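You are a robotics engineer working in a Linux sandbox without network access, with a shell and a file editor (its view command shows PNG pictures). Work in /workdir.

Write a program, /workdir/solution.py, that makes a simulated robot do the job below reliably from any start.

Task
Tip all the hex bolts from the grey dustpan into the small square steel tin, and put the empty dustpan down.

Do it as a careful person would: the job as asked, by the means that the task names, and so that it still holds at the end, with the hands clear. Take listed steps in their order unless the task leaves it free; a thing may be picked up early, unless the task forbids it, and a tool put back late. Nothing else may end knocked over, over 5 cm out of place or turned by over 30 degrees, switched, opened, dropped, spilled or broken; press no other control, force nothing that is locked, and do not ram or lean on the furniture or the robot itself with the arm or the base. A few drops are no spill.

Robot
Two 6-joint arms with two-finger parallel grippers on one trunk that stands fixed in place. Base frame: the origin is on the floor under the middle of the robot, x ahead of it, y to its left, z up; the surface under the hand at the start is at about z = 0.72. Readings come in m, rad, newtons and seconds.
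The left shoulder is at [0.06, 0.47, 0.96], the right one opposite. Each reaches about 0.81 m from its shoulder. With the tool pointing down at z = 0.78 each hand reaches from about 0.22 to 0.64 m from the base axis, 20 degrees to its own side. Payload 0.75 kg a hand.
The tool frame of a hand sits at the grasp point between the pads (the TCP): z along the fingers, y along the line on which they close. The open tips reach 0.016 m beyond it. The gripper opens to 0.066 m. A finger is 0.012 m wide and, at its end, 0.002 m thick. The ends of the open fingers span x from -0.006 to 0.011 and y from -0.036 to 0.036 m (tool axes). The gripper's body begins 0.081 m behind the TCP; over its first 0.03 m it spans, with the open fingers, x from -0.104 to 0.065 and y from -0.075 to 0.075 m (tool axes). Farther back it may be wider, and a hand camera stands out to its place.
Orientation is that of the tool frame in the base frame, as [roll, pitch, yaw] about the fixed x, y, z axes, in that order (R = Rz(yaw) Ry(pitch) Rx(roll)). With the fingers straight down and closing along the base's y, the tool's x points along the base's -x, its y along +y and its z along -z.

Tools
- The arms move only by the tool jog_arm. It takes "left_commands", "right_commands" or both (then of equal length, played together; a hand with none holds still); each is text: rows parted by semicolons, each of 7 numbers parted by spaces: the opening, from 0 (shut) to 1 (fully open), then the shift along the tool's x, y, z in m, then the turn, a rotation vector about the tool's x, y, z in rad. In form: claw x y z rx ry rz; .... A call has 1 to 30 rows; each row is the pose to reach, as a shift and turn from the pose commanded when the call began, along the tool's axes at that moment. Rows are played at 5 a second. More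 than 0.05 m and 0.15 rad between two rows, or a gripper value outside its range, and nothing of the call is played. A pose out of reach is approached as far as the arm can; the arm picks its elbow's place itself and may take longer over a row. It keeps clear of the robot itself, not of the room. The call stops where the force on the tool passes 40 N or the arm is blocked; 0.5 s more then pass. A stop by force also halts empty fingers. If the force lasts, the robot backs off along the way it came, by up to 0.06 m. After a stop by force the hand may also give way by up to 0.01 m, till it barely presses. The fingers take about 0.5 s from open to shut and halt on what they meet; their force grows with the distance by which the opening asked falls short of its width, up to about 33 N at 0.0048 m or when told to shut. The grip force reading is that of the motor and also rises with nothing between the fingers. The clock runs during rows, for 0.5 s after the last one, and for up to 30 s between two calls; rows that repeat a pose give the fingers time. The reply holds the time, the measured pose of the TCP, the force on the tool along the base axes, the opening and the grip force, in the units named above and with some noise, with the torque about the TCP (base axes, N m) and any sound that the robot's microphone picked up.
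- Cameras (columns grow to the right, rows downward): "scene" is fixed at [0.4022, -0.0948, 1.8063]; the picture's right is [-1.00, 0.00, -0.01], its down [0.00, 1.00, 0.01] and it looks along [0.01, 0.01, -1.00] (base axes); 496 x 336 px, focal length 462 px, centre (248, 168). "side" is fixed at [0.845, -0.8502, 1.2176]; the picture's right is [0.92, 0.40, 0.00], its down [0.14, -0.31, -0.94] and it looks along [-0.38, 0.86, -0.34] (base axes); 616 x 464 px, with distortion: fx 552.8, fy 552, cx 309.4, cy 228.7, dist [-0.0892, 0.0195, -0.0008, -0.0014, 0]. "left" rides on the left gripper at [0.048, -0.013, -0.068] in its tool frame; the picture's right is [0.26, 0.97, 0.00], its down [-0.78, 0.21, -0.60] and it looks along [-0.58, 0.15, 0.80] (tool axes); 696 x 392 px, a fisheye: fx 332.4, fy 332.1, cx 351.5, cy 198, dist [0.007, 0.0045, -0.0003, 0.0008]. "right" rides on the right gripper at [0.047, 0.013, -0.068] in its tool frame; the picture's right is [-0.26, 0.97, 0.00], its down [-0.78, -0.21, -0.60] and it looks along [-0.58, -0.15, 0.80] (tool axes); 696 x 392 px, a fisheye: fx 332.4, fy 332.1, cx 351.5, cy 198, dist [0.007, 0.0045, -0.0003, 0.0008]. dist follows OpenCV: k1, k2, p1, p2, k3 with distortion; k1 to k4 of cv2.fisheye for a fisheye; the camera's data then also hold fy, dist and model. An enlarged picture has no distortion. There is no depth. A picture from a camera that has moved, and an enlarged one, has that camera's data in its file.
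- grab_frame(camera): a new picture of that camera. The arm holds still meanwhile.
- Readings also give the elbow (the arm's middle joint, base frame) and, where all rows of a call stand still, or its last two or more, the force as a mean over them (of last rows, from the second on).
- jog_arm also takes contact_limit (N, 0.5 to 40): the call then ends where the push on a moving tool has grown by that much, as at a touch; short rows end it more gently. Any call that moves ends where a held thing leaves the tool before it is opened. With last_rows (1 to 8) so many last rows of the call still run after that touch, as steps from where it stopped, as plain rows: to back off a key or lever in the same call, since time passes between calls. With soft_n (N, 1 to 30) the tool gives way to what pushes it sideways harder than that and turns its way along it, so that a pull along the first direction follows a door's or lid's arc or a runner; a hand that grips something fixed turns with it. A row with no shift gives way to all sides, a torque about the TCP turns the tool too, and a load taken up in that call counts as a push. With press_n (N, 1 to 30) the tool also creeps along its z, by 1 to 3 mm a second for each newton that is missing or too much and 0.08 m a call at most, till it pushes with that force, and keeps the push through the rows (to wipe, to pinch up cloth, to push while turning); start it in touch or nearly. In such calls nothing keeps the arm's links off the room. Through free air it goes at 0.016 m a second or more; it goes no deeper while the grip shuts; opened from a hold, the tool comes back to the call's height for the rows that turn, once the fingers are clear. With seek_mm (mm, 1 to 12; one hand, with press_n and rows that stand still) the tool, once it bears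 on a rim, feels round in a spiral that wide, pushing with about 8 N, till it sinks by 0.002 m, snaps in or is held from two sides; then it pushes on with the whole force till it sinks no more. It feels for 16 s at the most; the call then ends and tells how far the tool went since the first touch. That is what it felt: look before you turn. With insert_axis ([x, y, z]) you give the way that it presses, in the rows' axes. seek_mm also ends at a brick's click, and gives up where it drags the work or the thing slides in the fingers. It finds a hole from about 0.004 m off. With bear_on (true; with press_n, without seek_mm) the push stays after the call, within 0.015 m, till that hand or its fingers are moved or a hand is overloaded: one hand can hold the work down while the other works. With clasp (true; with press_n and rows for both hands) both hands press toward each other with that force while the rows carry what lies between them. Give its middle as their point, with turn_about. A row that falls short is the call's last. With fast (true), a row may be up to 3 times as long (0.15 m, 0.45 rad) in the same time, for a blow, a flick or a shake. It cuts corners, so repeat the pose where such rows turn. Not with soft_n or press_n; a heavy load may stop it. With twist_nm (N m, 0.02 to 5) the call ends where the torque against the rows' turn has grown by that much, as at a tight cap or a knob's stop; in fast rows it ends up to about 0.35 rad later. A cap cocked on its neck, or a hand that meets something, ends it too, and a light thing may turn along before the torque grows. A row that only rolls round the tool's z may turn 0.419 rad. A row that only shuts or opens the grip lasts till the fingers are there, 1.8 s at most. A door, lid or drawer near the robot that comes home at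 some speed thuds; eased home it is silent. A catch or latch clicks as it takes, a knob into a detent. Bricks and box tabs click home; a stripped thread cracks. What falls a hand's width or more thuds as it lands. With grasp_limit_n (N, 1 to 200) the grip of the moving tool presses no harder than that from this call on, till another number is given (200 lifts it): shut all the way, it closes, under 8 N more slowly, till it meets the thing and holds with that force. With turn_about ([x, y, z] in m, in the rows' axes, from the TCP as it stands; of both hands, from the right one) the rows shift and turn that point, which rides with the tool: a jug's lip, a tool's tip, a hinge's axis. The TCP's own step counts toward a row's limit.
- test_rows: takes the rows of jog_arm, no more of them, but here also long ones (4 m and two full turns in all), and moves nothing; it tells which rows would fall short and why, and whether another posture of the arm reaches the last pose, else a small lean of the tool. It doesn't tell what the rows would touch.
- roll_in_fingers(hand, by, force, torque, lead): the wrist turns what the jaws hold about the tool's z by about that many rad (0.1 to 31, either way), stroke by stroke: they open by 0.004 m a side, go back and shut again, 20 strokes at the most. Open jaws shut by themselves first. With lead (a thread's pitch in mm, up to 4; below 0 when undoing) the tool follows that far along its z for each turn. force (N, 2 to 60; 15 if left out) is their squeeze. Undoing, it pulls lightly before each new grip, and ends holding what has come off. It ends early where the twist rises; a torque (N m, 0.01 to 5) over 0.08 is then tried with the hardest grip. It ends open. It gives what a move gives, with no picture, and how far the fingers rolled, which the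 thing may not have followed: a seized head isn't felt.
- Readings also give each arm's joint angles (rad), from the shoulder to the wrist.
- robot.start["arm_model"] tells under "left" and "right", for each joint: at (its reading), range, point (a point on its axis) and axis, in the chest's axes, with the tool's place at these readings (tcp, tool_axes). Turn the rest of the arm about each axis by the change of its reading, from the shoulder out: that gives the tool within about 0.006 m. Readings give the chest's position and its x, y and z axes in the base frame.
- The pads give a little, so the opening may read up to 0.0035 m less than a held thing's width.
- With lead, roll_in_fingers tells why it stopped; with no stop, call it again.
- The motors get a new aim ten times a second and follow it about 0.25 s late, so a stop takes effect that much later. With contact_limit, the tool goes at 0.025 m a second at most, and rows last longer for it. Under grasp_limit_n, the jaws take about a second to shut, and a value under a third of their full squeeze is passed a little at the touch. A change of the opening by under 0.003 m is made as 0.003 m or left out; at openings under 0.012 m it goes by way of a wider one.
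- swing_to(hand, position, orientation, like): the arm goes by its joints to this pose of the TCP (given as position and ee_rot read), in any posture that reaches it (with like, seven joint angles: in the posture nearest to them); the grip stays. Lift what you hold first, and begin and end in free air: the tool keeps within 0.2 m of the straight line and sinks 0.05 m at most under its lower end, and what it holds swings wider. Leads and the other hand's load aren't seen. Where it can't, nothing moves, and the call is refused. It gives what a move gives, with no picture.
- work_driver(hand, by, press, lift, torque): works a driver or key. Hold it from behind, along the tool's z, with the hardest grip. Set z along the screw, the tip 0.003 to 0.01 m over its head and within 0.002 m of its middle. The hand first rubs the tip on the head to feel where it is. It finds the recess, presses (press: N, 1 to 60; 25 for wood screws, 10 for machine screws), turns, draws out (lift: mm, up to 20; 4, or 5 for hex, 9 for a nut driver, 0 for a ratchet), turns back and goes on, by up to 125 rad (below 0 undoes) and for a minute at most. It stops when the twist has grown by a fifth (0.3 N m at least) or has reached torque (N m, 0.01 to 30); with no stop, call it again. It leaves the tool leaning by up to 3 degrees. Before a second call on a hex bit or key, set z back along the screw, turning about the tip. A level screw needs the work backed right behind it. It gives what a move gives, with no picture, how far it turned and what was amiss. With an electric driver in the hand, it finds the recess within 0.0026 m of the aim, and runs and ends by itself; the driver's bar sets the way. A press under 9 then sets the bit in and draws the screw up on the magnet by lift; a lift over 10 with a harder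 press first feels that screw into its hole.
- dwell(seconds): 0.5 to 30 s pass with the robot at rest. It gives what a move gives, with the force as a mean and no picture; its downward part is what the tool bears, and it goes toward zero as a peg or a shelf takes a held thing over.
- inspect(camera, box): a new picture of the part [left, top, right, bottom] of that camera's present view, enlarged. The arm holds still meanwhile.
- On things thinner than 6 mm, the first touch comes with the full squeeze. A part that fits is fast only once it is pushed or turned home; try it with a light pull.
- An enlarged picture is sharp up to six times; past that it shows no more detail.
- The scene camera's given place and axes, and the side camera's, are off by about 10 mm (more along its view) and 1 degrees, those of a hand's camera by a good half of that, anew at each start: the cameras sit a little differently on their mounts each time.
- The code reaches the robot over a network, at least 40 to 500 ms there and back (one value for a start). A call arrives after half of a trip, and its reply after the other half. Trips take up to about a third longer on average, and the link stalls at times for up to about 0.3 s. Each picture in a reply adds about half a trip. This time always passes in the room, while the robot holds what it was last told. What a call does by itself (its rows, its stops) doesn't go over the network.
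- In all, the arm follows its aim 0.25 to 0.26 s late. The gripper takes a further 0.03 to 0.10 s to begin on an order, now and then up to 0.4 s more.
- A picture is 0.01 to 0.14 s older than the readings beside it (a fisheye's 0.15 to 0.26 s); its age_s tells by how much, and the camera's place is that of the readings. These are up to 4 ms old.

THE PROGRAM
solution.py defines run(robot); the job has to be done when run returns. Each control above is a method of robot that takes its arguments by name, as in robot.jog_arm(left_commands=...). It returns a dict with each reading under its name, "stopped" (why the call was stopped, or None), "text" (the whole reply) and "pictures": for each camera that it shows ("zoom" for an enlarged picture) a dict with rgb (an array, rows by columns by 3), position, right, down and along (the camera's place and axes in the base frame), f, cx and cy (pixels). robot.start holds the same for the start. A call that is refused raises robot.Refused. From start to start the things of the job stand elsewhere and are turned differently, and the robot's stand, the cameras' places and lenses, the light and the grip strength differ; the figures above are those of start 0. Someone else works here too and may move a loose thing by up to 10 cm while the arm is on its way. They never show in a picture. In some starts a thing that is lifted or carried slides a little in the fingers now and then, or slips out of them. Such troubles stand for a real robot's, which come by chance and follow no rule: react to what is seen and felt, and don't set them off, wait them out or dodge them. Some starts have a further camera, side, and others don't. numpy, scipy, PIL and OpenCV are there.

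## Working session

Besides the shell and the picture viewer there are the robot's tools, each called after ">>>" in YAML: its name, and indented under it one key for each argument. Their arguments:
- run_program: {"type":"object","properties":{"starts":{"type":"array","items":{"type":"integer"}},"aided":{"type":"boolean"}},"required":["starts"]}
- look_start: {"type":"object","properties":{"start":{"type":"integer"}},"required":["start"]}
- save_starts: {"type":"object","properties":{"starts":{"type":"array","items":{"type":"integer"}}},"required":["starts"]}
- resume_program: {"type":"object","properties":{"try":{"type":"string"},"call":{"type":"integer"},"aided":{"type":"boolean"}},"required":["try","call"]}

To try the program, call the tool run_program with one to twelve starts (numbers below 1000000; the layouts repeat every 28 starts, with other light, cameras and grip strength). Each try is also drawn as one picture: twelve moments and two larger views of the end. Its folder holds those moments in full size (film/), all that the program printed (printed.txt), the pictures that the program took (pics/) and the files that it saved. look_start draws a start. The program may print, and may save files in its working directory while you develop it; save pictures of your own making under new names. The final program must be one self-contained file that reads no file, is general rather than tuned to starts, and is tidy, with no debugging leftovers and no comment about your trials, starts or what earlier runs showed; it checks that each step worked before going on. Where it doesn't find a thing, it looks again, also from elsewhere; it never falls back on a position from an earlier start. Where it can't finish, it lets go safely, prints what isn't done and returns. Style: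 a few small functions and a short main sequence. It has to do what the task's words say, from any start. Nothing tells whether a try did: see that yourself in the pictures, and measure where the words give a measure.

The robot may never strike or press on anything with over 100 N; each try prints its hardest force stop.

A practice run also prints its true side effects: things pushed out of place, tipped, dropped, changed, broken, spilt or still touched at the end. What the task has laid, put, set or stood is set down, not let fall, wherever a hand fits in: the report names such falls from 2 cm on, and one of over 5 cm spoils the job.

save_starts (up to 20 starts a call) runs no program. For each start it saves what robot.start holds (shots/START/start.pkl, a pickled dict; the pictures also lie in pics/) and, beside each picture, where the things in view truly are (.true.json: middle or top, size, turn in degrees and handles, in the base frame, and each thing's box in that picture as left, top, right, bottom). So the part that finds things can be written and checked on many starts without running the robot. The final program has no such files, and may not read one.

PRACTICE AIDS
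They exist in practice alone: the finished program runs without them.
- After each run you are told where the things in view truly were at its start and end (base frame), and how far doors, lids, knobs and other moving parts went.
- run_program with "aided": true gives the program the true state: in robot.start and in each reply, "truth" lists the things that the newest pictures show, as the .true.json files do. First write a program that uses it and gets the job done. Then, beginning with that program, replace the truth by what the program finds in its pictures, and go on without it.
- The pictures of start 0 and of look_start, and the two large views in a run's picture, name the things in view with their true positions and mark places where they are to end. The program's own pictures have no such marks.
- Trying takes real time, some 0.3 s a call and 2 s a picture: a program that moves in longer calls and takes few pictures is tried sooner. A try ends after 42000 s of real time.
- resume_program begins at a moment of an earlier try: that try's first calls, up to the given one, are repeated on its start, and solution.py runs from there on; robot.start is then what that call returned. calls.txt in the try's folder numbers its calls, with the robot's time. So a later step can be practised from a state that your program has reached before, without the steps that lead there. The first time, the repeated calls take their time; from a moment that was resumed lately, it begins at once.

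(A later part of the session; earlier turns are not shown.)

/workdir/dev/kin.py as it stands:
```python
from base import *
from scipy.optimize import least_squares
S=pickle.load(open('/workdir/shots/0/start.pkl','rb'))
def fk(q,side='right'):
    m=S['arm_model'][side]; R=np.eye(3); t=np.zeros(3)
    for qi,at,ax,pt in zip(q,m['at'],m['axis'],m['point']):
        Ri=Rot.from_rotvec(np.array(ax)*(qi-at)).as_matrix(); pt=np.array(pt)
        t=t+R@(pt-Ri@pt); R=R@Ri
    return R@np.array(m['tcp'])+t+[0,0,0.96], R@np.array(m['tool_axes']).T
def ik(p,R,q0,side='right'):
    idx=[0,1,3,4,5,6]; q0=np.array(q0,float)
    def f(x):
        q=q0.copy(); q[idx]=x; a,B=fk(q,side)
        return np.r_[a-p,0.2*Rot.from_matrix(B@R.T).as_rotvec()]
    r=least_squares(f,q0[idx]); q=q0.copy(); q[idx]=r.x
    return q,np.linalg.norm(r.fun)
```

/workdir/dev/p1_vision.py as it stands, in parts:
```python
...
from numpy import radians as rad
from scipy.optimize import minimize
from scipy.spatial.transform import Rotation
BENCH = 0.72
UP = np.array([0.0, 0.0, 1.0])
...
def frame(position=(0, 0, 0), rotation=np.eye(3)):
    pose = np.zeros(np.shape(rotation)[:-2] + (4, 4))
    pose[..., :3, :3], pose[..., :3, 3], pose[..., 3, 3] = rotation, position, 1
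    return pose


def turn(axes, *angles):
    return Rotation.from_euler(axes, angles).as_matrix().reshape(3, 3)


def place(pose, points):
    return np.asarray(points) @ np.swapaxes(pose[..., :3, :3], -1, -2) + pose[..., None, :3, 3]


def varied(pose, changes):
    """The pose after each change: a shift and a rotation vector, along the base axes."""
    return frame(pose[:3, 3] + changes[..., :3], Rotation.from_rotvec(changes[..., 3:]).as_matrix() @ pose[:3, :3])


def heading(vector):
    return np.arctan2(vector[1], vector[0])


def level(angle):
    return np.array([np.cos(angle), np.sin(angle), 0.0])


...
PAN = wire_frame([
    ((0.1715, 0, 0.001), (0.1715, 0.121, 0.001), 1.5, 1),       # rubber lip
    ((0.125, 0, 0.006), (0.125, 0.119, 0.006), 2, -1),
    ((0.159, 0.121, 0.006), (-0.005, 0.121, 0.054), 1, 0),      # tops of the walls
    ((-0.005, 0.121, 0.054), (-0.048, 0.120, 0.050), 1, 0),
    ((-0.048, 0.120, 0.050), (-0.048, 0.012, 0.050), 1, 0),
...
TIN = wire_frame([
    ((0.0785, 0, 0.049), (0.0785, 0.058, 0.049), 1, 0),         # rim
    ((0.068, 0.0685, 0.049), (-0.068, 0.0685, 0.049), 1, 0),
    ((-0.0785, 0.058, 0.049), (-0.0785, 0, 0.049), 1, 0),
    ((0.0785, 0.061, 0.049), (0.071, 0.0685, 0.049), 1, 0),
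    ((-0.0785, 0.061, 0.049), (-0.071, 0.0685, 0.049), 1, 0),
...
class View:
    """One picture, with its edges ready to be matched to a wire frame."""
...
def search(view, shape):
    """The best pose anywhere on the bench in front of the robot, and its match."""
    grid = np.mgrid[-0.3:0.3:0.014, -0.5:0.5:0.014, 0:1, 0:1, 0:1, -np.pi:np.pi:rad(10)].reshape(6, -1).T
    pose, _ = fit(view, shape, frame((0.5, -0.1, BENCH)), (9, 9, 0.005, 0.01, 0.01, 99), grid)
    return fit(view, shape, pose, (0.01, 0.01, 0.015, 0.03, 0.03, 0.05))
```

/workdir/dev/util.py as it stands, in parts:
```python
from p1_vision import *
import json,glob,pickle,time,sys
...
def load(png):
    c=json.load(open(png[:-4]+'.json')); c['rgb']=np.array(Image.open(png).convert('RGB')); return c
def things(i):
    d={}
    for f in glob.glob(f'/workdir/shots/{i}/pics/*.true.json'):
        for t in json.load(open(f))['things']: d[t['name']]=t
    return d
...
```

View /workdir/dev/m.png

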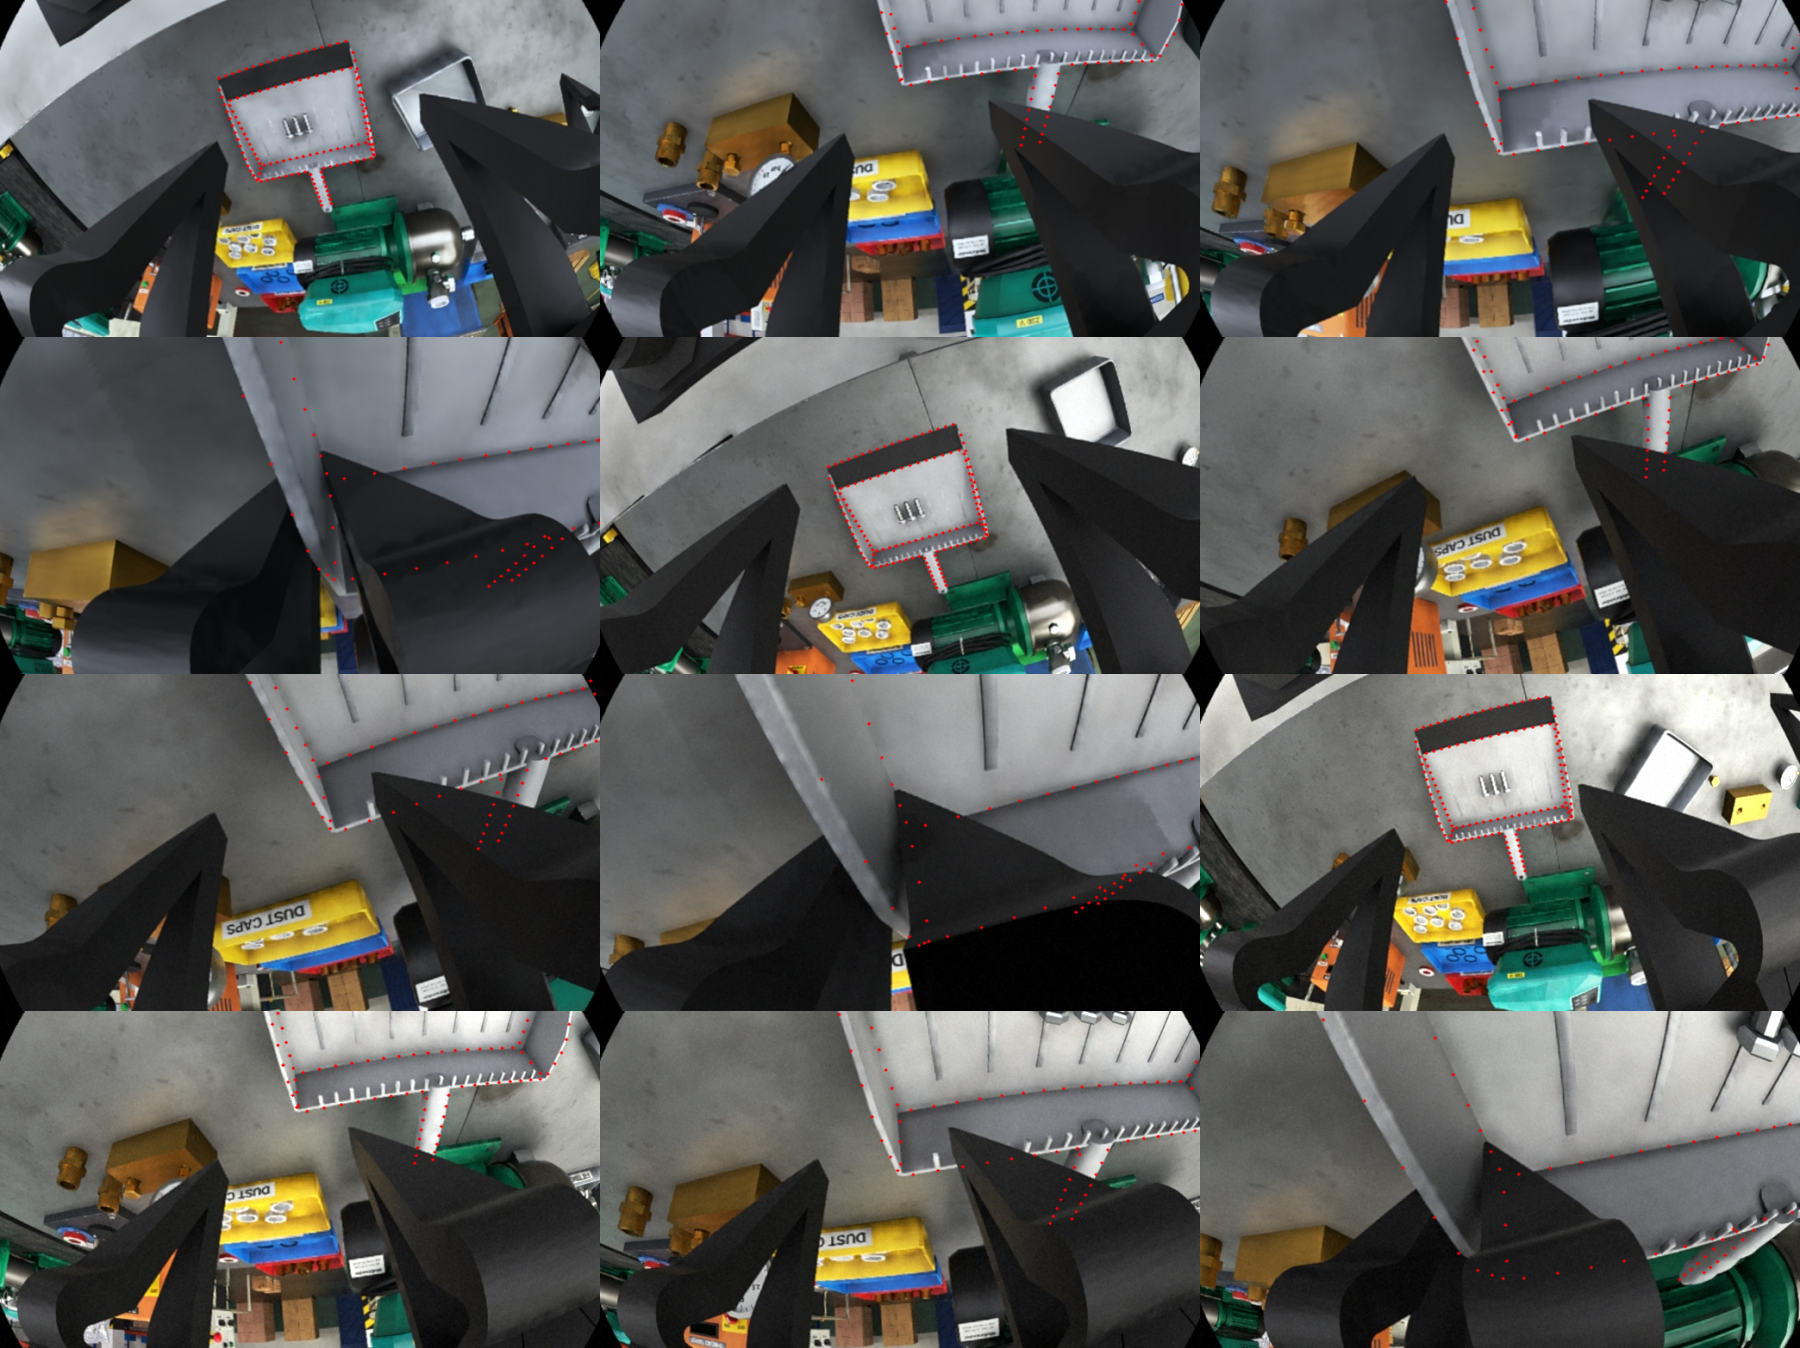

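```bash
cd /workdir/dev; cat > t_plan.py <<'EOF'
from util import *
import kin
def hand(h,lean): return turn('ZY',h,-lean)@np.diag([-1.,1,-1])
GRIP=frame((-0.008,0.119,0.026),hand(np.pi,rad(25)))
SPOUT=np.array([0.165,-0.095,0]); SH=np.array([0.06,-0.47,0.96])
HULL=np.vstack([[(0.1715,0.121,0),(0.1715,-0.121,0),(-0.048,-0.121,0),(-0.048,0.121,0),(-0.1715,0,0.05)],
   place(GRIP,[(x,y,z) for x in (-0.1,0.065) for y in (-0.075,0.075) for z in (-0.08,)]+[(x,y,-0.24) for x in (-0.04,0.04) for y in (-0.04,0.04)])])
def pouring(spot,psi,pitch):
    R=turn('ZXY',psi,np.interp(pitch,rad([0,20,45,70]),rad([5,7,12,15])),pitch)
    return frame(spot-R@SPOUT,R)
P=rad([0,20,45,70,95])
def margins(spot,a,b,px):
    poses=np.array([pouring(spot,a+(b-a)*p/P[-1],p) for p in P])
    w=place(poses@GRIP,[(0,0,-0.2)])[:,0]; pts=place(poses,HULL).reshape(-1,3)
    return np.array([0.6-np.linalg.norm(w-SH,axis=1).max(), np.maximum(pts[:,0]-0.2,pts[:,2]-0.86).min(), np.maximum(px+0.195-pts[:,0],pts[:,2]-1.01).min()])
for i in range(28):
    t=things(i); pan=t['dustpan']['centre']; tin=t['drip tray']['centre']; spot=np.r_[tin[:2],0.785]
    best=max(((min(margins(spot,rad(a),rad(b),pan[0]).min(),0.05)-1e-4*(abs(b-a)+0.3*abs(a-160)),a,b) for a in range(100,200,5) for b in range(a,240,5)))
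    _,a,b=best; q=np.array([0.7,0.06,0,1.39,0,1.7,0.69]); qs=[]
    for p in np.linspace(0,P[-1],10):
        H=pouring(spot,rad(a+(b-a)*p/P[-1]),p)@GRIP; q,e=kin.ik(H[:3,3],H[:3,:3],q); qs.append(q)
    qs=np.array(qs)
    print(i,pan[:2],tin[:2],round(t['drip tray']['yaw']),a,b,margins(spot,rad(a),rad(b),pan[0]),'q4',qs[[0,-1],4].round(1),'q5',qs[:,5].min().round(1),qs[:,5].max().round(1),'q6',qs[[0,-1],6].round(1))
EOF
OMP_NUM_THREADS=1 python3 t_plan.py
```

```text
0 [0.598, -0.25] [0.401, 0.037] -89 180 205 [0.067 0.052 0.055] q4 [-0.4 -2.9] q5 0.6 1.7 q6 [0.8 2.7]
1 [0.548, -0.3] [0.513, -0.037] 109 130 175 [0.149 0.052 0.051] q4 [-0.5 -2.4] q5 1.0 1.7 q6 [1.7 2.5]
2 [0.598, -0.25] [0.559, 0.023] 97 135 155 [0.068 0.05  0.056] q4 [-0.5 -2.1] q5 1.2 1.8 q6 [1.6 2.1]
3 [0.598, -0.25] [0.46, 0.11] 15 155 190 [0.057 0.052 0.066] q4 [-0.5 -2.5] q5 1.1 1.6 q6 [1.3 2.4]
4 [0.498, -0.3] [0.445, -0.094] 0 130 195 [0.232 0.052 0.051] q4 [-0.6 -3. ] q5 0.9 1.8 q6 [1.8 2.8]
5 [0.598, -0.3] [0.389, -0.017] -17 195 205 [0.051 0.051 0.056] q4 [-0.3 -3. ] q5 0.4 1.8 q6 [0.4 2.8]
6 [0.498, -0.25] [0.501, 0.06] -36 105 175 [0.06  0.05  0.042] q4 [-0.3 -2.3] q5 1.4 1.7 q6 [2.4 2.3]
7 [0.548, -0.2] [0.374, 0.078] 35 170 210 [0.097 0.052 0.053] q4 [-0.5 -2.9] q5 0.8 1.6 q6 [1.2 2.7]
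8 [0.548, -0.3] [0.462, -0.03] 31 140 190 [0.172 0.052 0.057] q4 [-0.6 -2.7] q5 0.9 1.7 q6 [1.6 2.7]
9 [0.498, -0.25] [0.326, 0.065] 140 170 220 [0.14  0.052 0.051] q4 [-0.5 -3.1] q5 0.8 1.6 q6 [1.3 2.8]
10 [0.498, -0.25] [0.366, 0.07] -20 155 210 [0.143 0.05  0.053] q4 [-0.5 -2.9] q5 1.0 1.6 q6 [1.6 2.7]
11 [0.548, -0.3] [0.476, -0.069] 102 135 185 [0.191 0.052 0.063] q4 [-0.6 -2.7] q5 0.9 1.8 q6 [1.7 2.7]
12 [0.598, -0.3] [0.395, 0.037] 32 185 205 [0.053 0.052 0.055] q4 [-0.4 -2.9] q5 0.6 1.7 q6 [0.7 2.7]
13 [0.498, -0.25] [0.419, 0.024] -70 135 200 [0.165 0.052 0.057] q4 [-0.5 -2.8] q5 1.0 1.7 q6 [1.9 2.7]
14 [0.548, -0.3] [0.406, -0.064] 29 160 205 [0.187 0.052 0.052] q4 [-0.6 -3.2] q5 0.7 1.8 q6 [1.2 2.8]
15 [0.548, -0.25] [0.389, 0.02] -112 165 205 [0.139 0.051 0.052] q4 [-0.5 -2.9] q5 0.8 1.7 q6 [1.2 2.8]
16 [0.598, -0.25] [0.577, -0.007] 109 130 145 [0.069 0.051 0.054] q4 [-0.5 -2. ] q5 1.2 1.9 q6 [1.6 1.9]
17 [0.598, -0.25] [0.431, 0.066] 24 165 195 [0.078 0.052 0.06 ] q4 [-0.5 -2.7] q5 0.9 1.6 q6 [1.2 2.6]
18 [0.598, -0.25] [0.392, 0.129] 61 165 205 [0.064 0.052 0.099] q4 [-0.5 -2.8] q5 0.9 1.5 q6 [1.3 2.6]
19 [0.548, -0.25] [0.323, 0.079] -167 190 220 [0.063 0.052 0.073] q4 [-0.4 -3.1] q5 0.6 1.6 q6 [0.8 2.8]
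20 [0.498, -0.3] [0.317, 0.092] -75 170 225 [0.126 0.052 0.06 ] q4 [-0.5 -3.2] q5 0.8 1.6 q6 [1.3 2.9]
21 [0.548, -0.2] [0.357, 0.154] 53 170 215 [0.054 0.052 0.07 ] q4 [-0.5 -2.9] q5 0.9 1.5 q6 [1.2 2.7]
22 [0.498, -0.25] [0.298, 0.105] 68 185 225 [0.079 0.052 0.052] q4 [-0.5 -3.2] q5 0.7 1.6 q6 [1.  2.8]
23 [0.598, -0.25] [0.458, -0.009] 158 160 190 [0.115 0.052 0.05 ] q4 [-0.5 -2.7] q5 0.8 1.7 q6 [1.2 2.7]
24 [0.598, -0.3] [0.408, -0.061] 177 175 205 [0.13  0.052 0.058] q4 [-0.5 -3.2] q5 0.5 1.8 q6 [0.8 2.8]
25 [0.498, -0.3] [0.385, -0.034] 158 145 210 [0.219 0.052 0.056] q4 [-0.6 -3.2] q5 0.8 1.8 q6 [1.7 2.9]
26 [0.548, -0.25] [0.459, 0.12] -86 140 190 [0.065 0.052 0.06 ] q4 [-0.5 -2.5] q5 1.2 1.5 q6 [1.7 2.4]
27 [0.548, -0.25] [0.514, 0.028] -135 130 175 [0.1   0.052 0.05 ] q4 [-0.5 -2.4] q5 1.1 1.7 q6 [1.8 2.4]
```

```bash
cd /workdir/dev; python3 - <<'EOF'
s=open('t_plan.py').read()
s=s.replace("rad([0,20,45,70]),rad([5,7,12,15])","rad([0,20,45,95]),rad([5,8,14,25])").replace("[0.165,-0.095,0]","[0.16,-0.105,0]").replace("0.785]","0.795]")
s=s.replace("    return np.array([0.6-","    tcp=(poses@GRIP)[-1,:3,3]; side=(tcp-w[-1])@level(heading(w[-1]-SH)-np.pi/2)\n    return np.array([side-0.01,0.6-")
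open('t_plan.py','w').write(s)
EOF
OMP_NUM_THREADS=1 python3 t_plan.py; python3 -c "
import pickle
for i in (0,1,2,3,17,30):
    s=pickle.load(open(f'../shots/{i}/start.pkl','rb')); m=s['arm_model']['right']
    print([k for k in s if 'chest' in k], s['chest position'], s['chest axes'][0], m['point'][:2], m['range'])
"
```

```text
0 [0.598, -0.25] [0.401, 0.037] -89 185 200 [0.05  0.057 0.042 0.053] q4 [-0.4 -2.8] q5 0.6 1.5 q6 [0.7 2.5]
1 [0.548, -0.3] [0.513, -0.037] 109 125 125 [0.156 0.059 0.049 0.097] q4 [-0.5 -1.9] q5 1.1 2.1 q6 [1.9 1.4]
2 [0.598, -0.25] [0.559, 0.023] 97 135 145 [0.168 0.059 0.056 0.07 ] q4 [-0.5 -2. ] q5 1.2 1.8 q6 [1.6 1.6]
3 [0.598, -0.25] [0.46, 0.11] 15 160 190 [0.094 0.053 0.063 0.056] q4 [-0.5 -2.6] q5 1.1 1.4 q6 [1.2 2.2]
4 [0.498, -0.3] [0.445, -0.094] 0 135 190 [0.037 0.233 0.048 0.047] q4 [-0.6 -2.9] q5 0.8 1.7 q6 [1.7 2.5]
5 [0.598, -0.3] [0.389, -0.017] -17 195 200 [0.036 0.058 0.03  0.058] q4 [-0.3 -2.9] q5 0.4 1.6 q6 [0.4 2.5]
6 [0.498, -0.25] [0.501, 0.06] -36 110 170 [0.143 0.06  0.048 0.048] q4 [-0.3 -2.3] q5 1.4 1.7 q6 [2.3 2. ]
7 [0.548, -0.2] [0.374, 0.078] 35 180 205 [0.046 0.072 0.036 0.038] q4 [-0.4 -2.9] q5 0.7 1.5 q6 [0.9 2.5]
8 [0.548, -0.3] [0.462, -0.03] 31 145 190 [0.058 0.171 0.065 0.051] q4 [-0.6 -2.8] q5 0.9 1.6 q6 [1.5 2.5]
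9 [0.498, -0.25] [0.326, 0.065] 140 160 160 [0.167 0.153 0.022 0.09 ] q4 [-0.6 -1.9] q5 0.9 2.0 q6 [1.5 1.8]
10 [0.498, -0.25] [0.366, 0.07] -20 165 205 [0.047 0.134 0.028 0.033] q4 [-0.5 -2.9] q5 0.9 1.5 q6 [1.3 2.5]
11 [0.548, -0.3] [0.476, -0.069] 102 140 185 [0.065 0.19  0.063 0.055] q4 [-0.6 -2.8] q5 0.9 1.6 q6 [1.6 2.5]
12 [0.598, -0.3] [0.395, 0.037] 32 190 200 [0.052 0.042 0.036 0.054] q4 [-0.3 -2.8] q5 0.6 1.5 q6 [0.6 2.5]
13 [0.498, -0.25] [0.419, 0.024] -70 145 195 [0.065 0.163 0.04  0.04 ] q4 [-0.6 -2.8] q5 1.0 1.5 q6 [1.7 2.4]
14 [0.548, -0.3] [0.406, -0.064] 29 170 195 [0.038 0.16  0.027 0.028] q4 [-0.5 -2.9] q5 0.6 1.7 q6 [1.  2.5]
15 [0.548, -0.25] [0.389, 0.02] -112 175 200 [0.05  0.113 0.03  0.032] q4 [-0.5 -2.8] q5 0.7 1.6 q6 [1.  2.5]
16 [0.598, -0.25] [0.577, -0.007] 109 135 135 [0.168 0.051 0.056 0.052] q4 [-0.5 -2. ] q5 1.1 1.8 q6 [1.5 1.5]
17 [0.598, -0.25] [0.431, 0.066] 24 170 195 [0.072 0.071 0.052 0.053] q4 [-0.5 -2.7] q5 0.9 1.5 q6 [1.  2.4]
18 [0.598, -0.25] [0.392, 0.129] 61 170 205 [0.051 0.058 0.054 0.092] q4 [-0.5 -2.8] q5 0.9 1.4 q6 [1.1 2.4]
19 [0.548, -0.25] [0.323, 0.079] -167 160 160 [0.167 0.14  0.022 0.143] q4 [-0.6 -1.9] q5 0.9 2.0 q6 [1.5 1.7]
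20 [0.498, -0.3] [0.317, 0.092] -75 160 160 [0.167 0.128 0.022 0.099] q4 [-0.6 -1.9] q5 1.0 2.0 q6 [1.6 1.7]
21 [0.548, -0.2] [0.357, 0.154] 53 175 210 [0.044 0.048 0.04  0.064] q4 [-0.5 -2.9] q5 0.9 1.3 q6 [1.1 2.4]
22 [0.498, -0.25] [0.298, 0.105] 68 165 165 [0.168 0.134 0.022 0.101] q4 [-0.5 -1.9] q5 0.9 1.9 q6 [1.5 1.7]
23 [0.598, -0.25] [0.458, -0.009] 158 160 190 [0.066 0.124 0.061 0.058] q4 [-0.5 -2.8] q5 0.8 1.6 q6 [1.2 2.4]
24 [0.598, -0.3] [0.408, -0.061] 177 195 195 [0.039 0.062 0.029 0.039] q4 [-0.2 -2.9] q5 0.4 1.7 q6 [0.3 2.5]
25 [0.498, -0.3] [0.385, -0.034] 158 160 160 [0.168 0.199 0.022 0.031] q4 [-0.6 -1.9] q5 0.7 1.9 q6 [1.3 2. ]
26 [0.548, -0.25] [0.459, 0.12] -86 145 190 [0.096 0.067 0.062 0.054] q4 [-0.5 -2.6] q5 1.2 1.4 q6 [1.6 2.2]
27 [0.548, -0.25] [0.514, 0.028] -135 135 165 [0.15  0.097 0.051 0.05 ] q4 [-0.5 -2.2] q5 1.1 1.6 q6 [1.7 2. ]
['chest position', 'chest axes'] [0.0, 0.0, 0.9598] [1.0, -0.0004, 0.0] [[0.06, -0.47, -0.048], [0.06, -0.47, 0.0]] [[-3.05433, 3.05433], [-1.81514, 1.22173], [0.0, 0.0], [0.03491, 3.10669], [-3.05433, 3.05433], [-1.8326, 2.19911], [-3.05433, 3.05433]]
['chest position', 'chest axes'] [-0.0, -0.0001, 0.9601] [1.0, -0.0004, 0.0] [[0.06, -0.47, -0.048], [0.06, -0.47, 0.0]] [[-3.05433, 3.05433], [-1.81514, 1.22173], [0.0, 0.0], [0.03491, 3.10669], [-3.05433, 3.05433], [-1.8326, 2.19911], [-3.05433, 3.05433]]
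['chest position', 'chest axes'] [-0.0001, -0.0001, 0.9598] [1.0, 0.0, 0.0] [[0.06, -0.47, -0.0481], [0.06, -0.47, 0.0]] [[-3.05433, 3.05433], [-1.81514, 1.22173], [0.0, 0.0], [0.03491, 3.10669], [-3.05433, 3.05433], [-1.8326, 2.19911], [-3.05433, 3.05433]]
['chest position', 'chest axes'] [0.0, -0.0001, 0.9602] [1.0, -0.0004, 0.0] [[0.06, -0.47, -0.0481], [0.06, -0.47, 0.0]] [[-3.05433, 3.05433], [-1.81514, 1.22173], [0.0, 0.0], [0.03491, 3.10669], [-3.05433, 3.05433], [-1.8326, 2.19911], [-3.05433, 3.05433]]
['chest position', 'chest axes'] [0.0, 0.0, 0.96] [1.0, -0.0004, 0.0] [[0.06, -0.47, -0.048], [0.06, -0.47, 0.0]] [[-3.05433, 3.05433], [-1.81514, 1.22173], [0.0, 0.0], [0.03491, 3.10669], [-3.05433, 3.05433], [-1.8326, 2.19911], [-3.05433, 3.05433]]
['chest position', 'chest axes'] [0.0001, -0.0002, 0.9601] [1.0, -0.0004, 0.0] [[0.06, -0.47, -0.0481], [0.06, -0.47, 0.0]] [[-3.05433, 3.05433], [-1.81514, 1.22173], [0.0, 0.0], [0.03491, 3.10669], [-3.05433, 3.05433], [-1.8326, 2.19911], [-3.05433, 3.05433]]
```

```bash
cd /workdir/runs; for s in 3 6 7; do echo == $s; cat 007_start$s/printed.txt 007_start$s/out.txt 2>/dev/null | cut -c1-190 | head -24; done
```

```text
== 3
at       t  7.8 kin ypr[-180.    0.   -0.] w0.046 0.1 tilt0 foot0.72 dev[-0. -0. -0.] tcp[ -1. 118.  11.] b[ 38  30 -22][ 38  10 -22][ 38 -10 -22]
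closed   t  9.3 kin ypr[-180.    0.    0.] w0.003 28.5 tilt0 foot0.72 dev[ 0. -0. -7.] tcp[ -2. 114.  10.] b[ 36  27 -22][ 34   7 -22][ 34 -13 -22]
lifted   t 10.6 kin ypr[-180.   -2.    0.] w0.0032 28.5 tilt2 foot0.718 dev[ 1.  1. -8.] tcp[ -3. 116.  11.] b[ 36  29 -22][ 35   8 -22][ 34 -12 -22]
STOP stopped in row 4 (right hand): the held thing left the tool; the commanded pose is now the measured one
lifted   t 12.7 kin ypr[-180.   -2.   -0.] w0.0 21.2 tilt0 foot0.72 dev[-0.  2. -8.] tcp[ -2. 114.  49.] b[ 38  28 -22][ 35   8 -22][ 34 -13 -22]
== 6
at       t  8.3 kin ypr[-180.   -0.   -0.] w0.046 0.0 tilt0 foot0.72 dev[-0.  0. -0.] tcp[  0. 118.  10.] b[ 38  30 -22][ 38  10 -22][ 38 -10 -22]
closed   t 10.2 kin ypr[179.   0.  -1.] w0.0026 25.3 tilt0 foot0.72 dev[ 1. -0.  1.] tcp[ -2. 124.  11.] b[ 37  32 -22][ 37  12 -22][ 38  -8 -22]
lifted   t 12.1 kin ypr[-180.   -2.   -0.] w0.0026 26.4 tilt3 foot0.719 dev[3. 2. 2.] tcp[ -2. 124.  11.] b[ 38  32 -21][ 37  12 -21][ 38  -8 -21]
lifted   t 13.6 kin ypr[-180.   -2.    0.] w0.0039 26.4 tilt9 foot0.72 dev[ 9.  3. -0.] tcp[ -3. 124.  12.] b[ 37  31 -22][ 37  12 -22][ 37  -9 -22]
lifted   t 15.1 kin ypr[-180.   -3.    0.] w0.0039 25.8 tilt10 foot0.757 dev[10.  3. -1.] tcp[ -2. 124.  10.] b[ 37  31 -22][ 37  11 -21][ 37  -9 -22]
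dwell    t 26.4 kin ypr[-180.   -2.    0.] w0.0039 26.1 tilt10 foot0.76 dev[10.  3. -1.] tcp[ -3. 124.  10.] b[ 37  31 -21][ 37  12 -21][ 37  -9 -21]
tilt 0   t 29.6 kin ypr[162.  -2.   1.] w0.0055 25.8 tilt13 foot0.728 dev[ 8. 11. 14.] tcp[ -4. 124.   9.] b[ 37  31 -22][ 37  10 -22][ 37 -10 -22]
tilt 10  t 31.5 kin ypr[161.   7.   2.] w0.0057 25.9 tilt17 foot0.72 dev[10.  4. 12.] tcp[ -3. 125.   9.] b[ 37  31 -21][ 37  11 -21][ 37  -9 -21]
tilt 20  t 33.5 kin ypr[162.  18.   3.] w0.0083 25.3 tilt23 foot0.731 dev[ 17. -11.  13.] tcp[  1. 126.   9.] b[109 -93 -21][ 90 -97 -22][  95 -112  -21]
tilt 30  t 35.4 kin ypr[162.  28.   2.] w0.0036 26.1 tilt24 foot0.762 dev[ 6. -5.  2.] tcp[  2. 126.  12.] b[ 132 -101  -19][ 105 -101  -23][ 113 -115  -21]
tilt 40  t 37.6 kin ypr[162.  38.   2.] w0.0029 26.0 tilt33 foot0.773 dev[ 1. -5.  3.] tcp[  2. 127.  14.] b[ 229 -129  -51][107 -98 -23][ 118 -114  -21]
tilt 50  t 39.5 kin ypr[162.  48.   3.] w0.0026 26.6 tilt43 foot0.777 dev[-1. -5.  3.] tcp[  2. 127.  14.] b[ 239 -117  -43][ 217 -130  -64][ 246 -159  -36]
tilt 60  t 41.4 kin ypr[161.  59.   1.] w0.0026 26.1 tilt54 foot0.794 dev[ 0. -5.  3.] tcp[  1. 129.  10.] b[ 256 -108  -34][ 238 -122  -59][ 262 -150  -25]
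tilt 70  t 43.6 kin ypr[161.  69.   1.] w0.0026 25.7 tilt64 foot0.794 dev[-2. -5.  3.] tcp[  1. 129.  14.] b[ 253 -107  -23][ 240 -120  -50][ 258 -149  -14]
tilt 80  t 45.5 kin ypr[162.  80.   2.] w0.0026 25.7 tilt74 foot0.792 dev[ 3. -6.  2.] tcp[  1. 130.  -0.] b[ 249 -103    0][ 241 -119  -28][ 253 -144   14]
tilt 90  t 47.5 kin ypr[-140.   89.   61.] w0.0026 26.0 tilt83 foot0.783 dev[-7. -6.  3.] tcp[  3. 128.  21.] b[ 233 -114   -2][ 229 -124  -34][ 233 -156    5]
== 7
at       t  8.1 kin ypr[-180.    0.   -0.] w0.046 0.1 tilt0 foot0.72 dev[-0. -0. -0.] tcp[ -1. 119.  10.] b[ 38  30 -22][ 38  10 -22][ 38 -10 -22]
closed   t 10.0 kin ypr[-180.    0.   -0.] w0.0025 32.3 tilt0 foot0.72 dev[ 0. -0.  1.] tcp[ -2. 121.  10.] b[ 38  31 -22][ 38  11 -22][ 38  -9 -22]
lifted   t 11.9 kin ypr[-180.   -2.    1.] w0.0026 32.6 tilt3 foot0.719 dev[2. 1. 2.] tcp[ -2. 121.  10.] b[ 37  31 -22][ 37  11 -22][ 37  -9 -22]
lifted   t 13.4 kin ypr[-179.   -2.    0.] w0.0026 32.8 tilt3 foot0.746 dev[3. 2. 1.] tcp[ -3. 121.   9.] b[ 37  31 -21][ 37  11 -21][ 37  -9 -21]
lifted   t 15.0 kin ypr[-180.   -3.    1.] w0.0027 33.2 tilt3 foot0.78 dev[2. 1. 1.] tcp[ -3. 121.  10.] b[ 37  31 -21][ 37  11 -21][ 37  -9 -22]
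dwell    t 26.4 kin ypr[-180.   -2.    0.] w0.0027 33.2 tilt3 foot0.788 dev[3. 2. 2.] tcp[ -2. 121.  10.] b[ 38  31 -21][ 37  11 -21][ 38  -9 -21]
tilt 0   t 29.6 kin ypr[161.  -1.   0.] w0.0027 33.4 tilt2 foot0.784 dev[2. 1. 2.] tcp[ -1. 121.  12.] b[ 39  30 -22][ 38  10 -21][ 38 -10 -21]
tilt 10  t 31.5 kin ypr[160.   8.   1.] w0.0027 32.6 tilt10 foot0.766 dev[3. 1. 2.] tcp[ -4. 121.  11.] b[ 37  30 -22][ 38  10 -21][ 37 -10 -21]
tilt 20  t 33.5 kin ypr[161.  18.   1.] w0.0027 32.7 tilt19 foot0.765 dev[2. 1. 2.] tcp[ -4. 120.  13.] b[ 38  32 -21][ 37  11 -22][ 37  -9 -22]
tilt 30  t 35.4 kin ypr[161.  28.   1.] w0.0026 33.6 tilt29 foot0.767 dev[10.  0.  1.] tcp[ -7. 120.  -5.] b[250  -3 -48][259  26 -47][266 -79 -23]
tilt 40  t 37.7 kin ypr[162.  38.   2.] w0.0026 33.3 tilt39 foot0.764 dev[ 5. -0.  2.] tcp[ -7. 119.   7.] b[251  -1 -32][258  27 -28][263 -80 -11]
tilt 50  t 39.6 kin ypr[162.  49.   3.] w0.0026 33.4 tilt49 foot0.764 dev[ 4. -0.  2.] tcp[ -7. 118.  10.] b[252  -3 -16][259  25 -10][261 -81   7]
tilt 60  t 41.6 kin ypr[160.  60.   0.] w0.0026 33.6 tilt59 foot0.779 dev[-2. -0.  4.] tcp[ -5. 115.  20.] b[261  -2  -4][266  25   5][267 -83  12]
tilt 70  t 43.8 kin ypr[160.  70.   1.] w0.0026 33.0 tilt69 foot0.779 dev[-3. -0.  4.] tcp[ -4. 114.  24.] b[257  -7  15][261  20  25][258 -88  30]
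tilt 80  t 45.8 kin ypr[161.  80.   1.] w0.0026 32.9 tilt80 foot0.78 dev[2. 0. 4.] tcp[ -5. 115.  15.] b[248  -3  35][250  25  43][247 -82  59]
tilt 90  t 47.7 kin ypr[-131.   89.   70.] w0.0026 33.6 tilt89 foot0.774 dev[-0. -1.  4.] tcp[ -4. 115.  18.] b[233 -12  45][234  16  54][225 -91  67]
```

```bash
cd /workdir/dev; python3 - <<'EOF'
s=open('p1_vision.py').read()
s=s.replace('''def heading(vector):''','''def difference(pose, target):
    """The change that takes the pose to the target."""
    return np.r_[target[:3, 3] - pose[:3, 3], Rotation.from_matrix(target[:3, :3] @ pose[:3, :3].T).as_rotvec()]


def size(change):
    return max(norm(change[:3]), 0.3 * norm(change[3:]))


def pointing_down(facing, lean):
    """A hand whose camera looks toward the heading `facing`, its fingers leaning that way."""
    return turn("ZY", facing, -lean) @ np.diag([-1.0, 1.0, -1.0])


def heading(vector):''')
s=s.replace("from scipy.optimize","from numpy.linalg import inv, norm\nfrom scipy.optimize").replace("np.linalg.norm","norm")
open('p1_vision.py','w').write(s)
EOF
cat > p2_arm.py <<'EOF'


# ---------------------------------------------------------------- moving

class Trouble(Exception):
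    """A step has not worked."""


class Arm:
    """One arm. Its soft joints trail the commanded pose (aim), so moves are corrected by the measured one."""

    def __init__(self, robot, side):
        self.robot, self.side, self.opening = robot, side, 1.0
        self.read(robot.start)
        self.aim = self.pose

    def read(self, reply):
        self.pose = frame(reply[self.side + "_position"], turn("xyz", *reply[self.side + "_ee_rot"]))
        self.width = reply[self.side + "_width"]

    def jog(self, change, step=0.025, rows=1):
        count = int(np.clip(np.ceil(size(change) / step), rows, 30))
        shares = (1 - np.cos(np.linspace(0, np.pi, count + 1)[1:])) / 2
        along_tool = (change.reshape(2, 3) @ self.aim[:3, :3]).ravel()
        text = "; ".join(" ".join(f"{v:.5f}" for v in (self.opening, *(along_tool * s))) for s in shares)
        reply = self.robot.jog_arm(**{self.side + "_commands": text})
        self.read(reply)
        self.aim = self.pose if reply["stopped"] else varied(self.aim, change)
        if reply["stopped"]:
            raise Trouble(reply["stopped"])

    def reach(self, target, step=0.025, within=0.005):
        far = size(difference(self.pose, target)) > 0.1
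        self.jog(difference(self.aim if far else self.pose, target), step)
        for _ in range(5):
            miss = difference(self.pose, target)
            if size(miss) < within or size(difference(self.pose, self.aim)) > 0.04:
                break
            self.jog(miss, step)
        if size(difference(self.pose, target)) > within + 0.03:
            raise Trouble(f"the {self.side} hand does not get to its place")

    def grip(self, opening):
        self.opening = opening
        self.jog(np.zeros(6), rows=4)

    def park(self):
        side = 1 if self.side == "left" else -1
        self.reach(frame((0.33, 0.46 * side, 1.08), pointing_down(0, 0)), within=0.03)
EOF
cat > p3_task.py <<'EOF'


# ---------------------------------------------------------------- the job

SHOULDER = np.array([0.06, -0.47, 0.96])
GRIP = frame((-0.008, 0.119, 0.026), pointing_down(np.pi, rad(25)))     # the right hand on the pan's side wall
OVERLOOK = frame((0.20, 0.05, 0.22), pointing_down(np.pi, 0))
BACK = frame((0, 0, -0.10))
SPOUT = np.array([0.160, -0.105, 0.0])                                  # the far corner of the lip
HULL = np.vstack([[(u, v, 0) for u in (0.1715, -0.048) for v in (0.121, -0.121)], (-0.1715, 0, 0.05),
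                  place(GRIP, [(x, y, -0.08) for x in (-0.1, 0.065) for y in (-0.075, 0.075)]),
                  place(GRIP, [(x, y, -0.24) for x in (-0.04, 0.04) for y in (-0.04, 0.04)])])
TILTS = rad([0, 10, 18, 25, 32, 40, 50, 60, 72, 84, 96])


def look(robot, camera):
    return View(robot.grab_frame(camera=camera)["pictures"][camera])


def on_bench(pose):
    return frame((*pose[:2, 3], BENCH), turn("z", heading(pose[:3, 0])))


def survey(robot):
    view = look(robot, "scene")
    (pan, pan_match), (tin, tin_match) = search(view, PAN), search(view, TIN)
    if min(pan_match, tin_match) < 0.4:
        raise Trouble("the dustpan or the tin is not to be seen")
    return on_bench(pan), on_bench(tin)


def take(robot, right, pan):
    right.opening = 0.85
    right.reach(pan @ OVERLOOK, within=0.03)
    seen, match = fit(look(robot, "right"), PAN, pan, (0.03, 0.03, 0.02, 0.06, 0.06, 0.08))
    if match < 0.45:
        raise Trouble("the dustpan is not where it was")
    hand = right.pose[:3, 3]
    seen[:3, 3] = hand + pan[:3, :3] @ seen[:3, :3].T @ (seen[:3, 3] - hand)
    right.reach(seen @ GRIP @ BACK)
    near, match = fit(look(robot, "right"), PAN, seen, (0.012, 0.012, 0.008, 0.025, 0.025, 0.03))
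    target = near @ GRIP
    target[2, 3] = BENCH + GRIP[2, 3]
    right.reach(target, 0.015, 0.004)
    right.grip(0)
    look(robot, "right")
    if not 0.0015 < right.width < 0.008:
        raise Trouble("the fingers have missed the dustpan's wall")


def tilted(spot, facing, tilt, roll):
    rotation = turn("ZXY", facing, roll, tilt)
    return frame(spot - rotation @ SPOUT, rotation)


def pouring(spot, course, tilt):
    facing = np.interp(tilt, TILTS[[0, -1]], course)
    return tilted(spot, facing, tilt, np.interp(tilt, rad([0, 20, 45, 96]), rad([6, 9, 15, 28])))


def plan(tin, home):
    def room(course):
        poses = np.array([pouring(tin[:3, 3] + 0.075 * UP, course, tilt) for tilt in TILTS[::2]])
        wrists, (x, _, z) = place(poses @ GRIP, [(0, 0, -0.2)])[:, 0], place(poses, HULL).T
        bend = ((poses[-1] @ GRIP)[:3, 3] - wrists[-1]) @ level(heading(wrists[-1] - SHOULDER) - np.pi / 2)
        least = min(0.60 - norm(wrists - SHOULDER, axis=1).max(), bend - 0.02, np.maximum(x - 0.2, z - 0.86).min(),
                    np.maximum(home[0, 3] + 0.195 - x, z - 1.01).min(), 0.05)
        return least - 0.005 * abs(course[1] - course[0]) - 0.002 * abs(course[0] - rad(160))
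    return max((rad([a, b]) for a in range(100, 200, 5) for b in range(a, 230, 5)), key=room)


class Watch:
    def __init__(self, robot, left, right, tin, course):
        self.robot, self.right, self.tin, self.hold = robot, right, tin, inv(GRIP)
        bearing = np.clip(course.mean() - rad(35), rad(100), rad(130))
        left.reach(frame(tin[:3, 3] + 0.28 * level(bearing) + 0.36 * UP, pointing_down(bearing + np.pi + rad(8), rad(12))), within=0.03)
        self.tin_seen, self.match = fit(look(robot, "left"), TIN, tin, (0.035, 0.035, 0.02, 0.06, 0.06, 0.08))
        if self.match < 0.4:
            raise Trouble("the tin is not where it was")

    def update(self):
        view, to_seen = look(self.robot, "left"), self.tin_seen @ inv(self.tin)
        if view.match(TIN, self.tin_seen[None], 1.2)[0] < 0.5 * self.match:
            raise Trouble("the tin has moved")
        seen, match = fit(view, PAN, to_seen @ self.right.pose @ self.hold, (0.02, 0.02, 0.015, 0.08, 0.08, 0.08))
        if match > 0.3:
            pan = inv(to_seen) @ seen
            shift = frame(self.right.pose[:3, 3] - (pan @ GRIP)[:3, 3])
            self.tin, self.hold = shift @ self.tin, inv(self.right.pose) @ shift @ pan

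    def carry(self, pan, within=0.006):
        self.right.reach(pan @ inv(self.hold), 0.012, within)


def gather(right, home):
    spot = place(home, [SPOUT + (0.03, 0.04, 0.055)])[0]
    facing = heading(home[:3, 0])
    right.reach(home @ frame((0.01, 0.01, 0.035)) @ GRIP, 0.008, 0.012)
    right.reach(tilted(spot, facing, rad(-4), rad(30)) @ GRIP, 0.012, 0.012)
    look(right.robot, "left")
    look(right.robot, "scene")
    right.reach(tilted(spot + 0.06 * UP, facing, rad(-4), rad(6)) @ GRIP, 0.012, 0.012)


def pour(watch, course):
    away = -level(course[0] - rad(35))
    watch.carry(pouring(watch.tin[:3, 3] + 0.10 * away + 0.115 * UP, course, 0), 0.012)
    watch.update()
    for tilt in TILTS:
        short, height = np.interp(tilt, rad([0, 25, 70]), [0.025, 0.025, 0.005]), np.interp(tilt, rad([0, 18]), [0.095, 0.075])
        watch.carry(pouring(watch.tin[:3, 3] + short * away + height * UP, course, tilt))
        watch.update()
    for tilt in rad([60, 30, 0]):
        watch.carry(pouring(watch.tin[:3, 3] + 0.11 * UP, course, tilt), 0.015)
    watch.update()


def put_down(right, home):
    for shift in ((0.03, 0.04, 0.12), (0.01, 0.01, 0.04)):
        right.reach(home @ frame(shift) @ GRIP, 0.012, 0.012)
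    right.reach(home @ GRIP, 0.006)
    right.grip(0.7)
    right.reach(right.pose @ BACK, 0.015, 0.03)


def run(robot):
    left, right = Arm(robot, "left"), Arm(robot, "right")
    for attempt in range(3):
        try:
            left.park()
            right.park()
            pan, tin = survey(robot)
            course = plan(tin, pan)
            watch = Watch(robot, left, right, tin, course)
            take(robot, right, pan)
            home = right.pose @ inv(GRIP)
            gather(right, home)
            pour(watch, course)
            put_down(right, home)
            right.park()
            look(robot, "left")
            left.park()
            look(robot, "scene")
            return
        except Trouble as trouble:
            print(trouble)
            if right.opening == 0 and right.width > 0.0015:
                put_down(right, home)
            right.grip(0.85)
            right.reach(frame(0.1 * UP) @ right.pose, within=0.03)
EOF
cat > p9_debug.py <<'EOF'


# ---- development harness
import sys, pickle
_run, _fit, _plan = run, fit, plan
FITS = []
class Spy:
    def __init__(s, robot):
        s.robot, s.start, s.Refused, s.n, s.things, s.log = robot, robot.start, robot.Refused, 0, {}, []
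    def __getattr__(s, name):
        def call(**kw):
            r = getattr(s.robot, name)(**kw); s.n += 1
            s.log.append((s.n, name, kw, {k: v for k, v in r.items() if k != 'pictures'}))
            f = sys._getframe(1); who = []
            while f and f.f_code.co_name != 'run': who.append(f.f_code.co_name); f = f.f_back
            o = f"{s.n:3d} {r.get('time', 0):5.1f} {who[-1] if who else '':8s}"
            if name == 'jog_arm':
                k = 'left' if 'left_commands' in kw else 'right'
                o += f" {k[0]} {np.round(1000*np.array(r[k+'_position'])).astype(int)} w{1000*r[k+'_width']:.1f} F{np.round(r[k+'_wrist_force']).astype(int)}"
            else: o += ' ' + name + ' ' + str(kw.get('camera'))
            T = {}
            for t in r.get('truth') or []: T.setdefault(t['name'], []).append(t)
            if 'dustpan' in T and name == 'jog_arm':
                p = T['dustpan'][0]
                o += f" | pan{np.round(1000*np.array(p['centre'])).astype(int)} y{p['yaw']} t{p['tilt']} f{p['foot_top_z'][0]}"
                if 'drip tray' in T:
                    c = np.array(T['drip tray'][0]['centre'])
                    if 'tin' not in s.things or norm(s.things['tin'] - c) > 0.002: o += f" TIN{c}"; s.things['tin'] = c
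                    o += ' b' + ''.join(str(np.round(1000*(np.array(b['centre']) - c + [0, 0, .025])).astype(int)).replace('  ', ' ') for b in T.get('hex bolt', []))
            print(o + (' STOP ' + r['stopped'] if r.get('stopped') else ''))
            return r
        return call
def fit(view, shape, guess, spread, tries=None):
    pose, m = _fit(view, shape, guess, spread, tries)
    d = difference(guess, pose)
    FITS.append((SPY.n, 'pan' if shape is PAN else 'tin' if shape is TIN else 'x', guess, pose, m))
    if tries is None: print(f"      fit {FITS[-1][1]} {m:.2f} at{np.round(1000*pose[:3,3]).astype(int)} ypr{np.round(Rotation.from_matrix(pose[:3,:3]).as_euler('ZYX',degrees=True)).astype(int)} d{np.round(1000*d[:3]).astype(int)}{np.round(np.degrees(d[3:])).astype(int)}")
    return pose, m
def plan(*a):
    c = _plan(*a); print('      course', np.degrees(c)); return c
def run(robot):
    global SPY
    out = sys.stdout; sys.stdout = open('out.txt', 'w', buffering=1)
    SPY = Spy(robot)
    try: _run(SPY)
    finally:
        pickle.dump((SPY.log, FITS), open('log.pkl', 'wb')); sys.stdout = out
EOF
cat > build.sh <<'EOF'
#!/bin/bash
cd /workdir/dev
cat p1_vision.py p2_arm.py p3_task.py > prog.py
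if [ "$1" = final ]; then cp prog.py ../solution.py; else cat prog.py p9_debug.py > ../solution.py; fi
python3 -c "import prog" && wc -l ../solution.py
EOF
chmod +x build.sh; ./build.sh; sed -i 's/from p1_vision import/from prog import/' util.py
```

```text
418 ../solution.py
```

>>> run_program:
  starts: [0,6]
  aided: true

```text
start 0: the program crashed; ended at 122 s after 61 calls; force stops 3, the hardest at 40 N; side effects: floor dustpan is still touched; picture: runs/009_start0/film.png
truly, at the start (base frame, m): dustpan middle [0.598, -0.25, 0.752], turned 180.0 degrees; drip tray middle [0.401, 0.037, 0.745], turned -89.0 degrees; hex bolt middle [0.56, -0.28, 0.73], turned 180.0 degrees; hex bolt middle [0.56, -0.26, 0.73], turned 180.0 degrees; hex bolt middle [0.56, -0.24, 0.73], turned 180.0 degrees
truly, at the end (base frame, m): dustpan middle [0.579, -0.053, 0.797], turned -169.0 degrees; drip tray middle [0.401, 0.037, 0.745], turned -89.0 degrees; hex bolt middle [0.576, 0.045, 0.766], turned -172.0 degrees; hex bolt middle [0.561, 0.056, 0.767], turned -169.0 degrees; hex bolt middle [0.521, 0.049, 0.774], turned -174.0 degrees; unfinished jet pump middle [0.9, -0.138, 0.862], turned -90.0 degrees; white dust cap middle [0.9, -0.04, 0.976], turned -90.0 degrees; pressure gauge middle [0.7, -0.512, 0.801], turned -90.0 degrees; brass priming plug middle [0.63, 0.19, 0.73], turned 180.0 degrees; brass manifold block middle [0.7, -0.55, 0.74], turned -90.0 degrees; white dust cap middle [0.899, -0.452, 0.729], turned -158.0 degrees; parts tray middle [0.9, -0.5, 0.74], turned -90.0 degrees; white dust cap middle [0.948, -0.476, 0.729], turned -91.0 degrees
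Traceback (most recent call last):
  File "solution.py", line 359, in run
    pour(watch, course)
    ~~~~^^^^^^^^^^^^^^^
  File "solution.py", line 332, in pour
    watch.carry(pouring(watch.tin[:3, 3] + short * away + height * UP, course, tilt))
    ~~~~~~~~~~~^^^^^^^^^^^^^^^^^^^^^^^^^^^^^^^^^^^^^^^^^^^^^^^^^^^^^^^^^^^^^^^^^^^^^^
  File "solution.py", line 313, in carry
    self.right.reach(pan @ inv(self.hold), 0.012, within)
    ~~~~~~~~~~~~~~~~^^^^^^^^^^^^^^^^^^^^^^^^^^^^^^^^^^^^^
  File "solution.py", line 206, in reach
    self.jog(difference(self.aim if far else self.pose, target), step)
    ~~~~~~~~^^^^^^^^^^^^^^^^^^^^^^^^^^^^^^^^^^^^^^^^^^^^^^^^^^^^^^^^^^
  File "solution.py", line 202, in jog
    raise Trouble(reply["stopped"])
<run_path>.Trouble: stopped in row 4 (right hand): the force on the tool passed its limit at 40 N (the readings are from after the stop); the commanded pose is now the measured one

During handling of the above exception, another exception occurred:

Traceback (most recent call last):
  File "solution.py", line 416, in run
    try: _run(SPY)
         ~~~~^^^^^
  File "solution.py", line 369, in run
    put_down(right, home)
    ~~~~~~~~^^^^^^^^^^^^^
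  File "solution.py", line 341, in put_down
    right.reach(home @ frame(shift) @ GRIP, 0.012, 0.012)
    ~~~~~~~~~~~^^^^^^^^^^^^^^^^^^^^^^^^^^^^^^^^^^^^^^^^^^
  File "solution.py", line 206, in reach
    self.jog(difference(self.aim if far else self.pose, target), step)
    ~~~~~~~~^^^^^^^^^^^^^^^^^^^^^^^^^^^^^^^^^^^^^^^^^^^^^^^^^^^^^^^^^^
  File "solution.py", line 202, in jog
    raise Trouble(reply["stopped"])
<run_path>.Trouble: stopped in row 3 (right hand): the force on the tool passed its limit at 40 N (the readings are from after the stop); the commanded pose is now the measured one

start 6: the program ran to its end; ended at 121 s after 63 calls; force stops 0; side effects: none; picture: runs/009_start6/film.png
truly, at the start (base frame, m): dustpan middle [0.498, -0.25, 0.752], turned 180.0 degrees; drip tray middle [0.501, 0.06, 0.745], turned -36.0 degrees; hex bolt middle [0.46, -0.28, 0.73], turned 180.0 degrees; hex bolt middle [0.46, -0.26, 0.73], turned 180.0 degrees; hex bolt middle [0.46, -0.24, 0.73], turned 180.0 degrees; brass priming plug middle [0.53, 0.19, 0.73], turned 180.0 degrees
truly, at the end (base frame, m): dustpan middle [0.499, -0.25, 0.752], turned -180.0 degrees; drip tray middle [0.501, 0.06, 0.745], turned -36.0 degrees; hex bolt middle [0.445, 0.05, 0.729], turned 77.0 degrees; hex bolt middle [0.45, 0.094, 0.738], turned 28.0 degrees; hex bolt middle [0.462, 0.096, 0.731], turned 144.0 degrees; pressure gauge middle [0.6, -0.512, 0.801], turned -90.0 degrees; pressure gauge middle [0.54, 0.439, 0.732], turned 180.0 degrees; far cover screw middle [0.6, 0.55, 0.779], slid to 0.0 (shut 0.0, open 0.007); brass priming plug middle [0.6, -0.59, 0.77], turned -90.0 degrees; brass manifold block middle [0.6, -0.55, 0.74],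 turned -90.0 degrees
truly, parts that move: far cover screw slides from 0 (shut) to 7 (open) mm: 0 at the start, 0 to 0 on the way, 0 at the end
```

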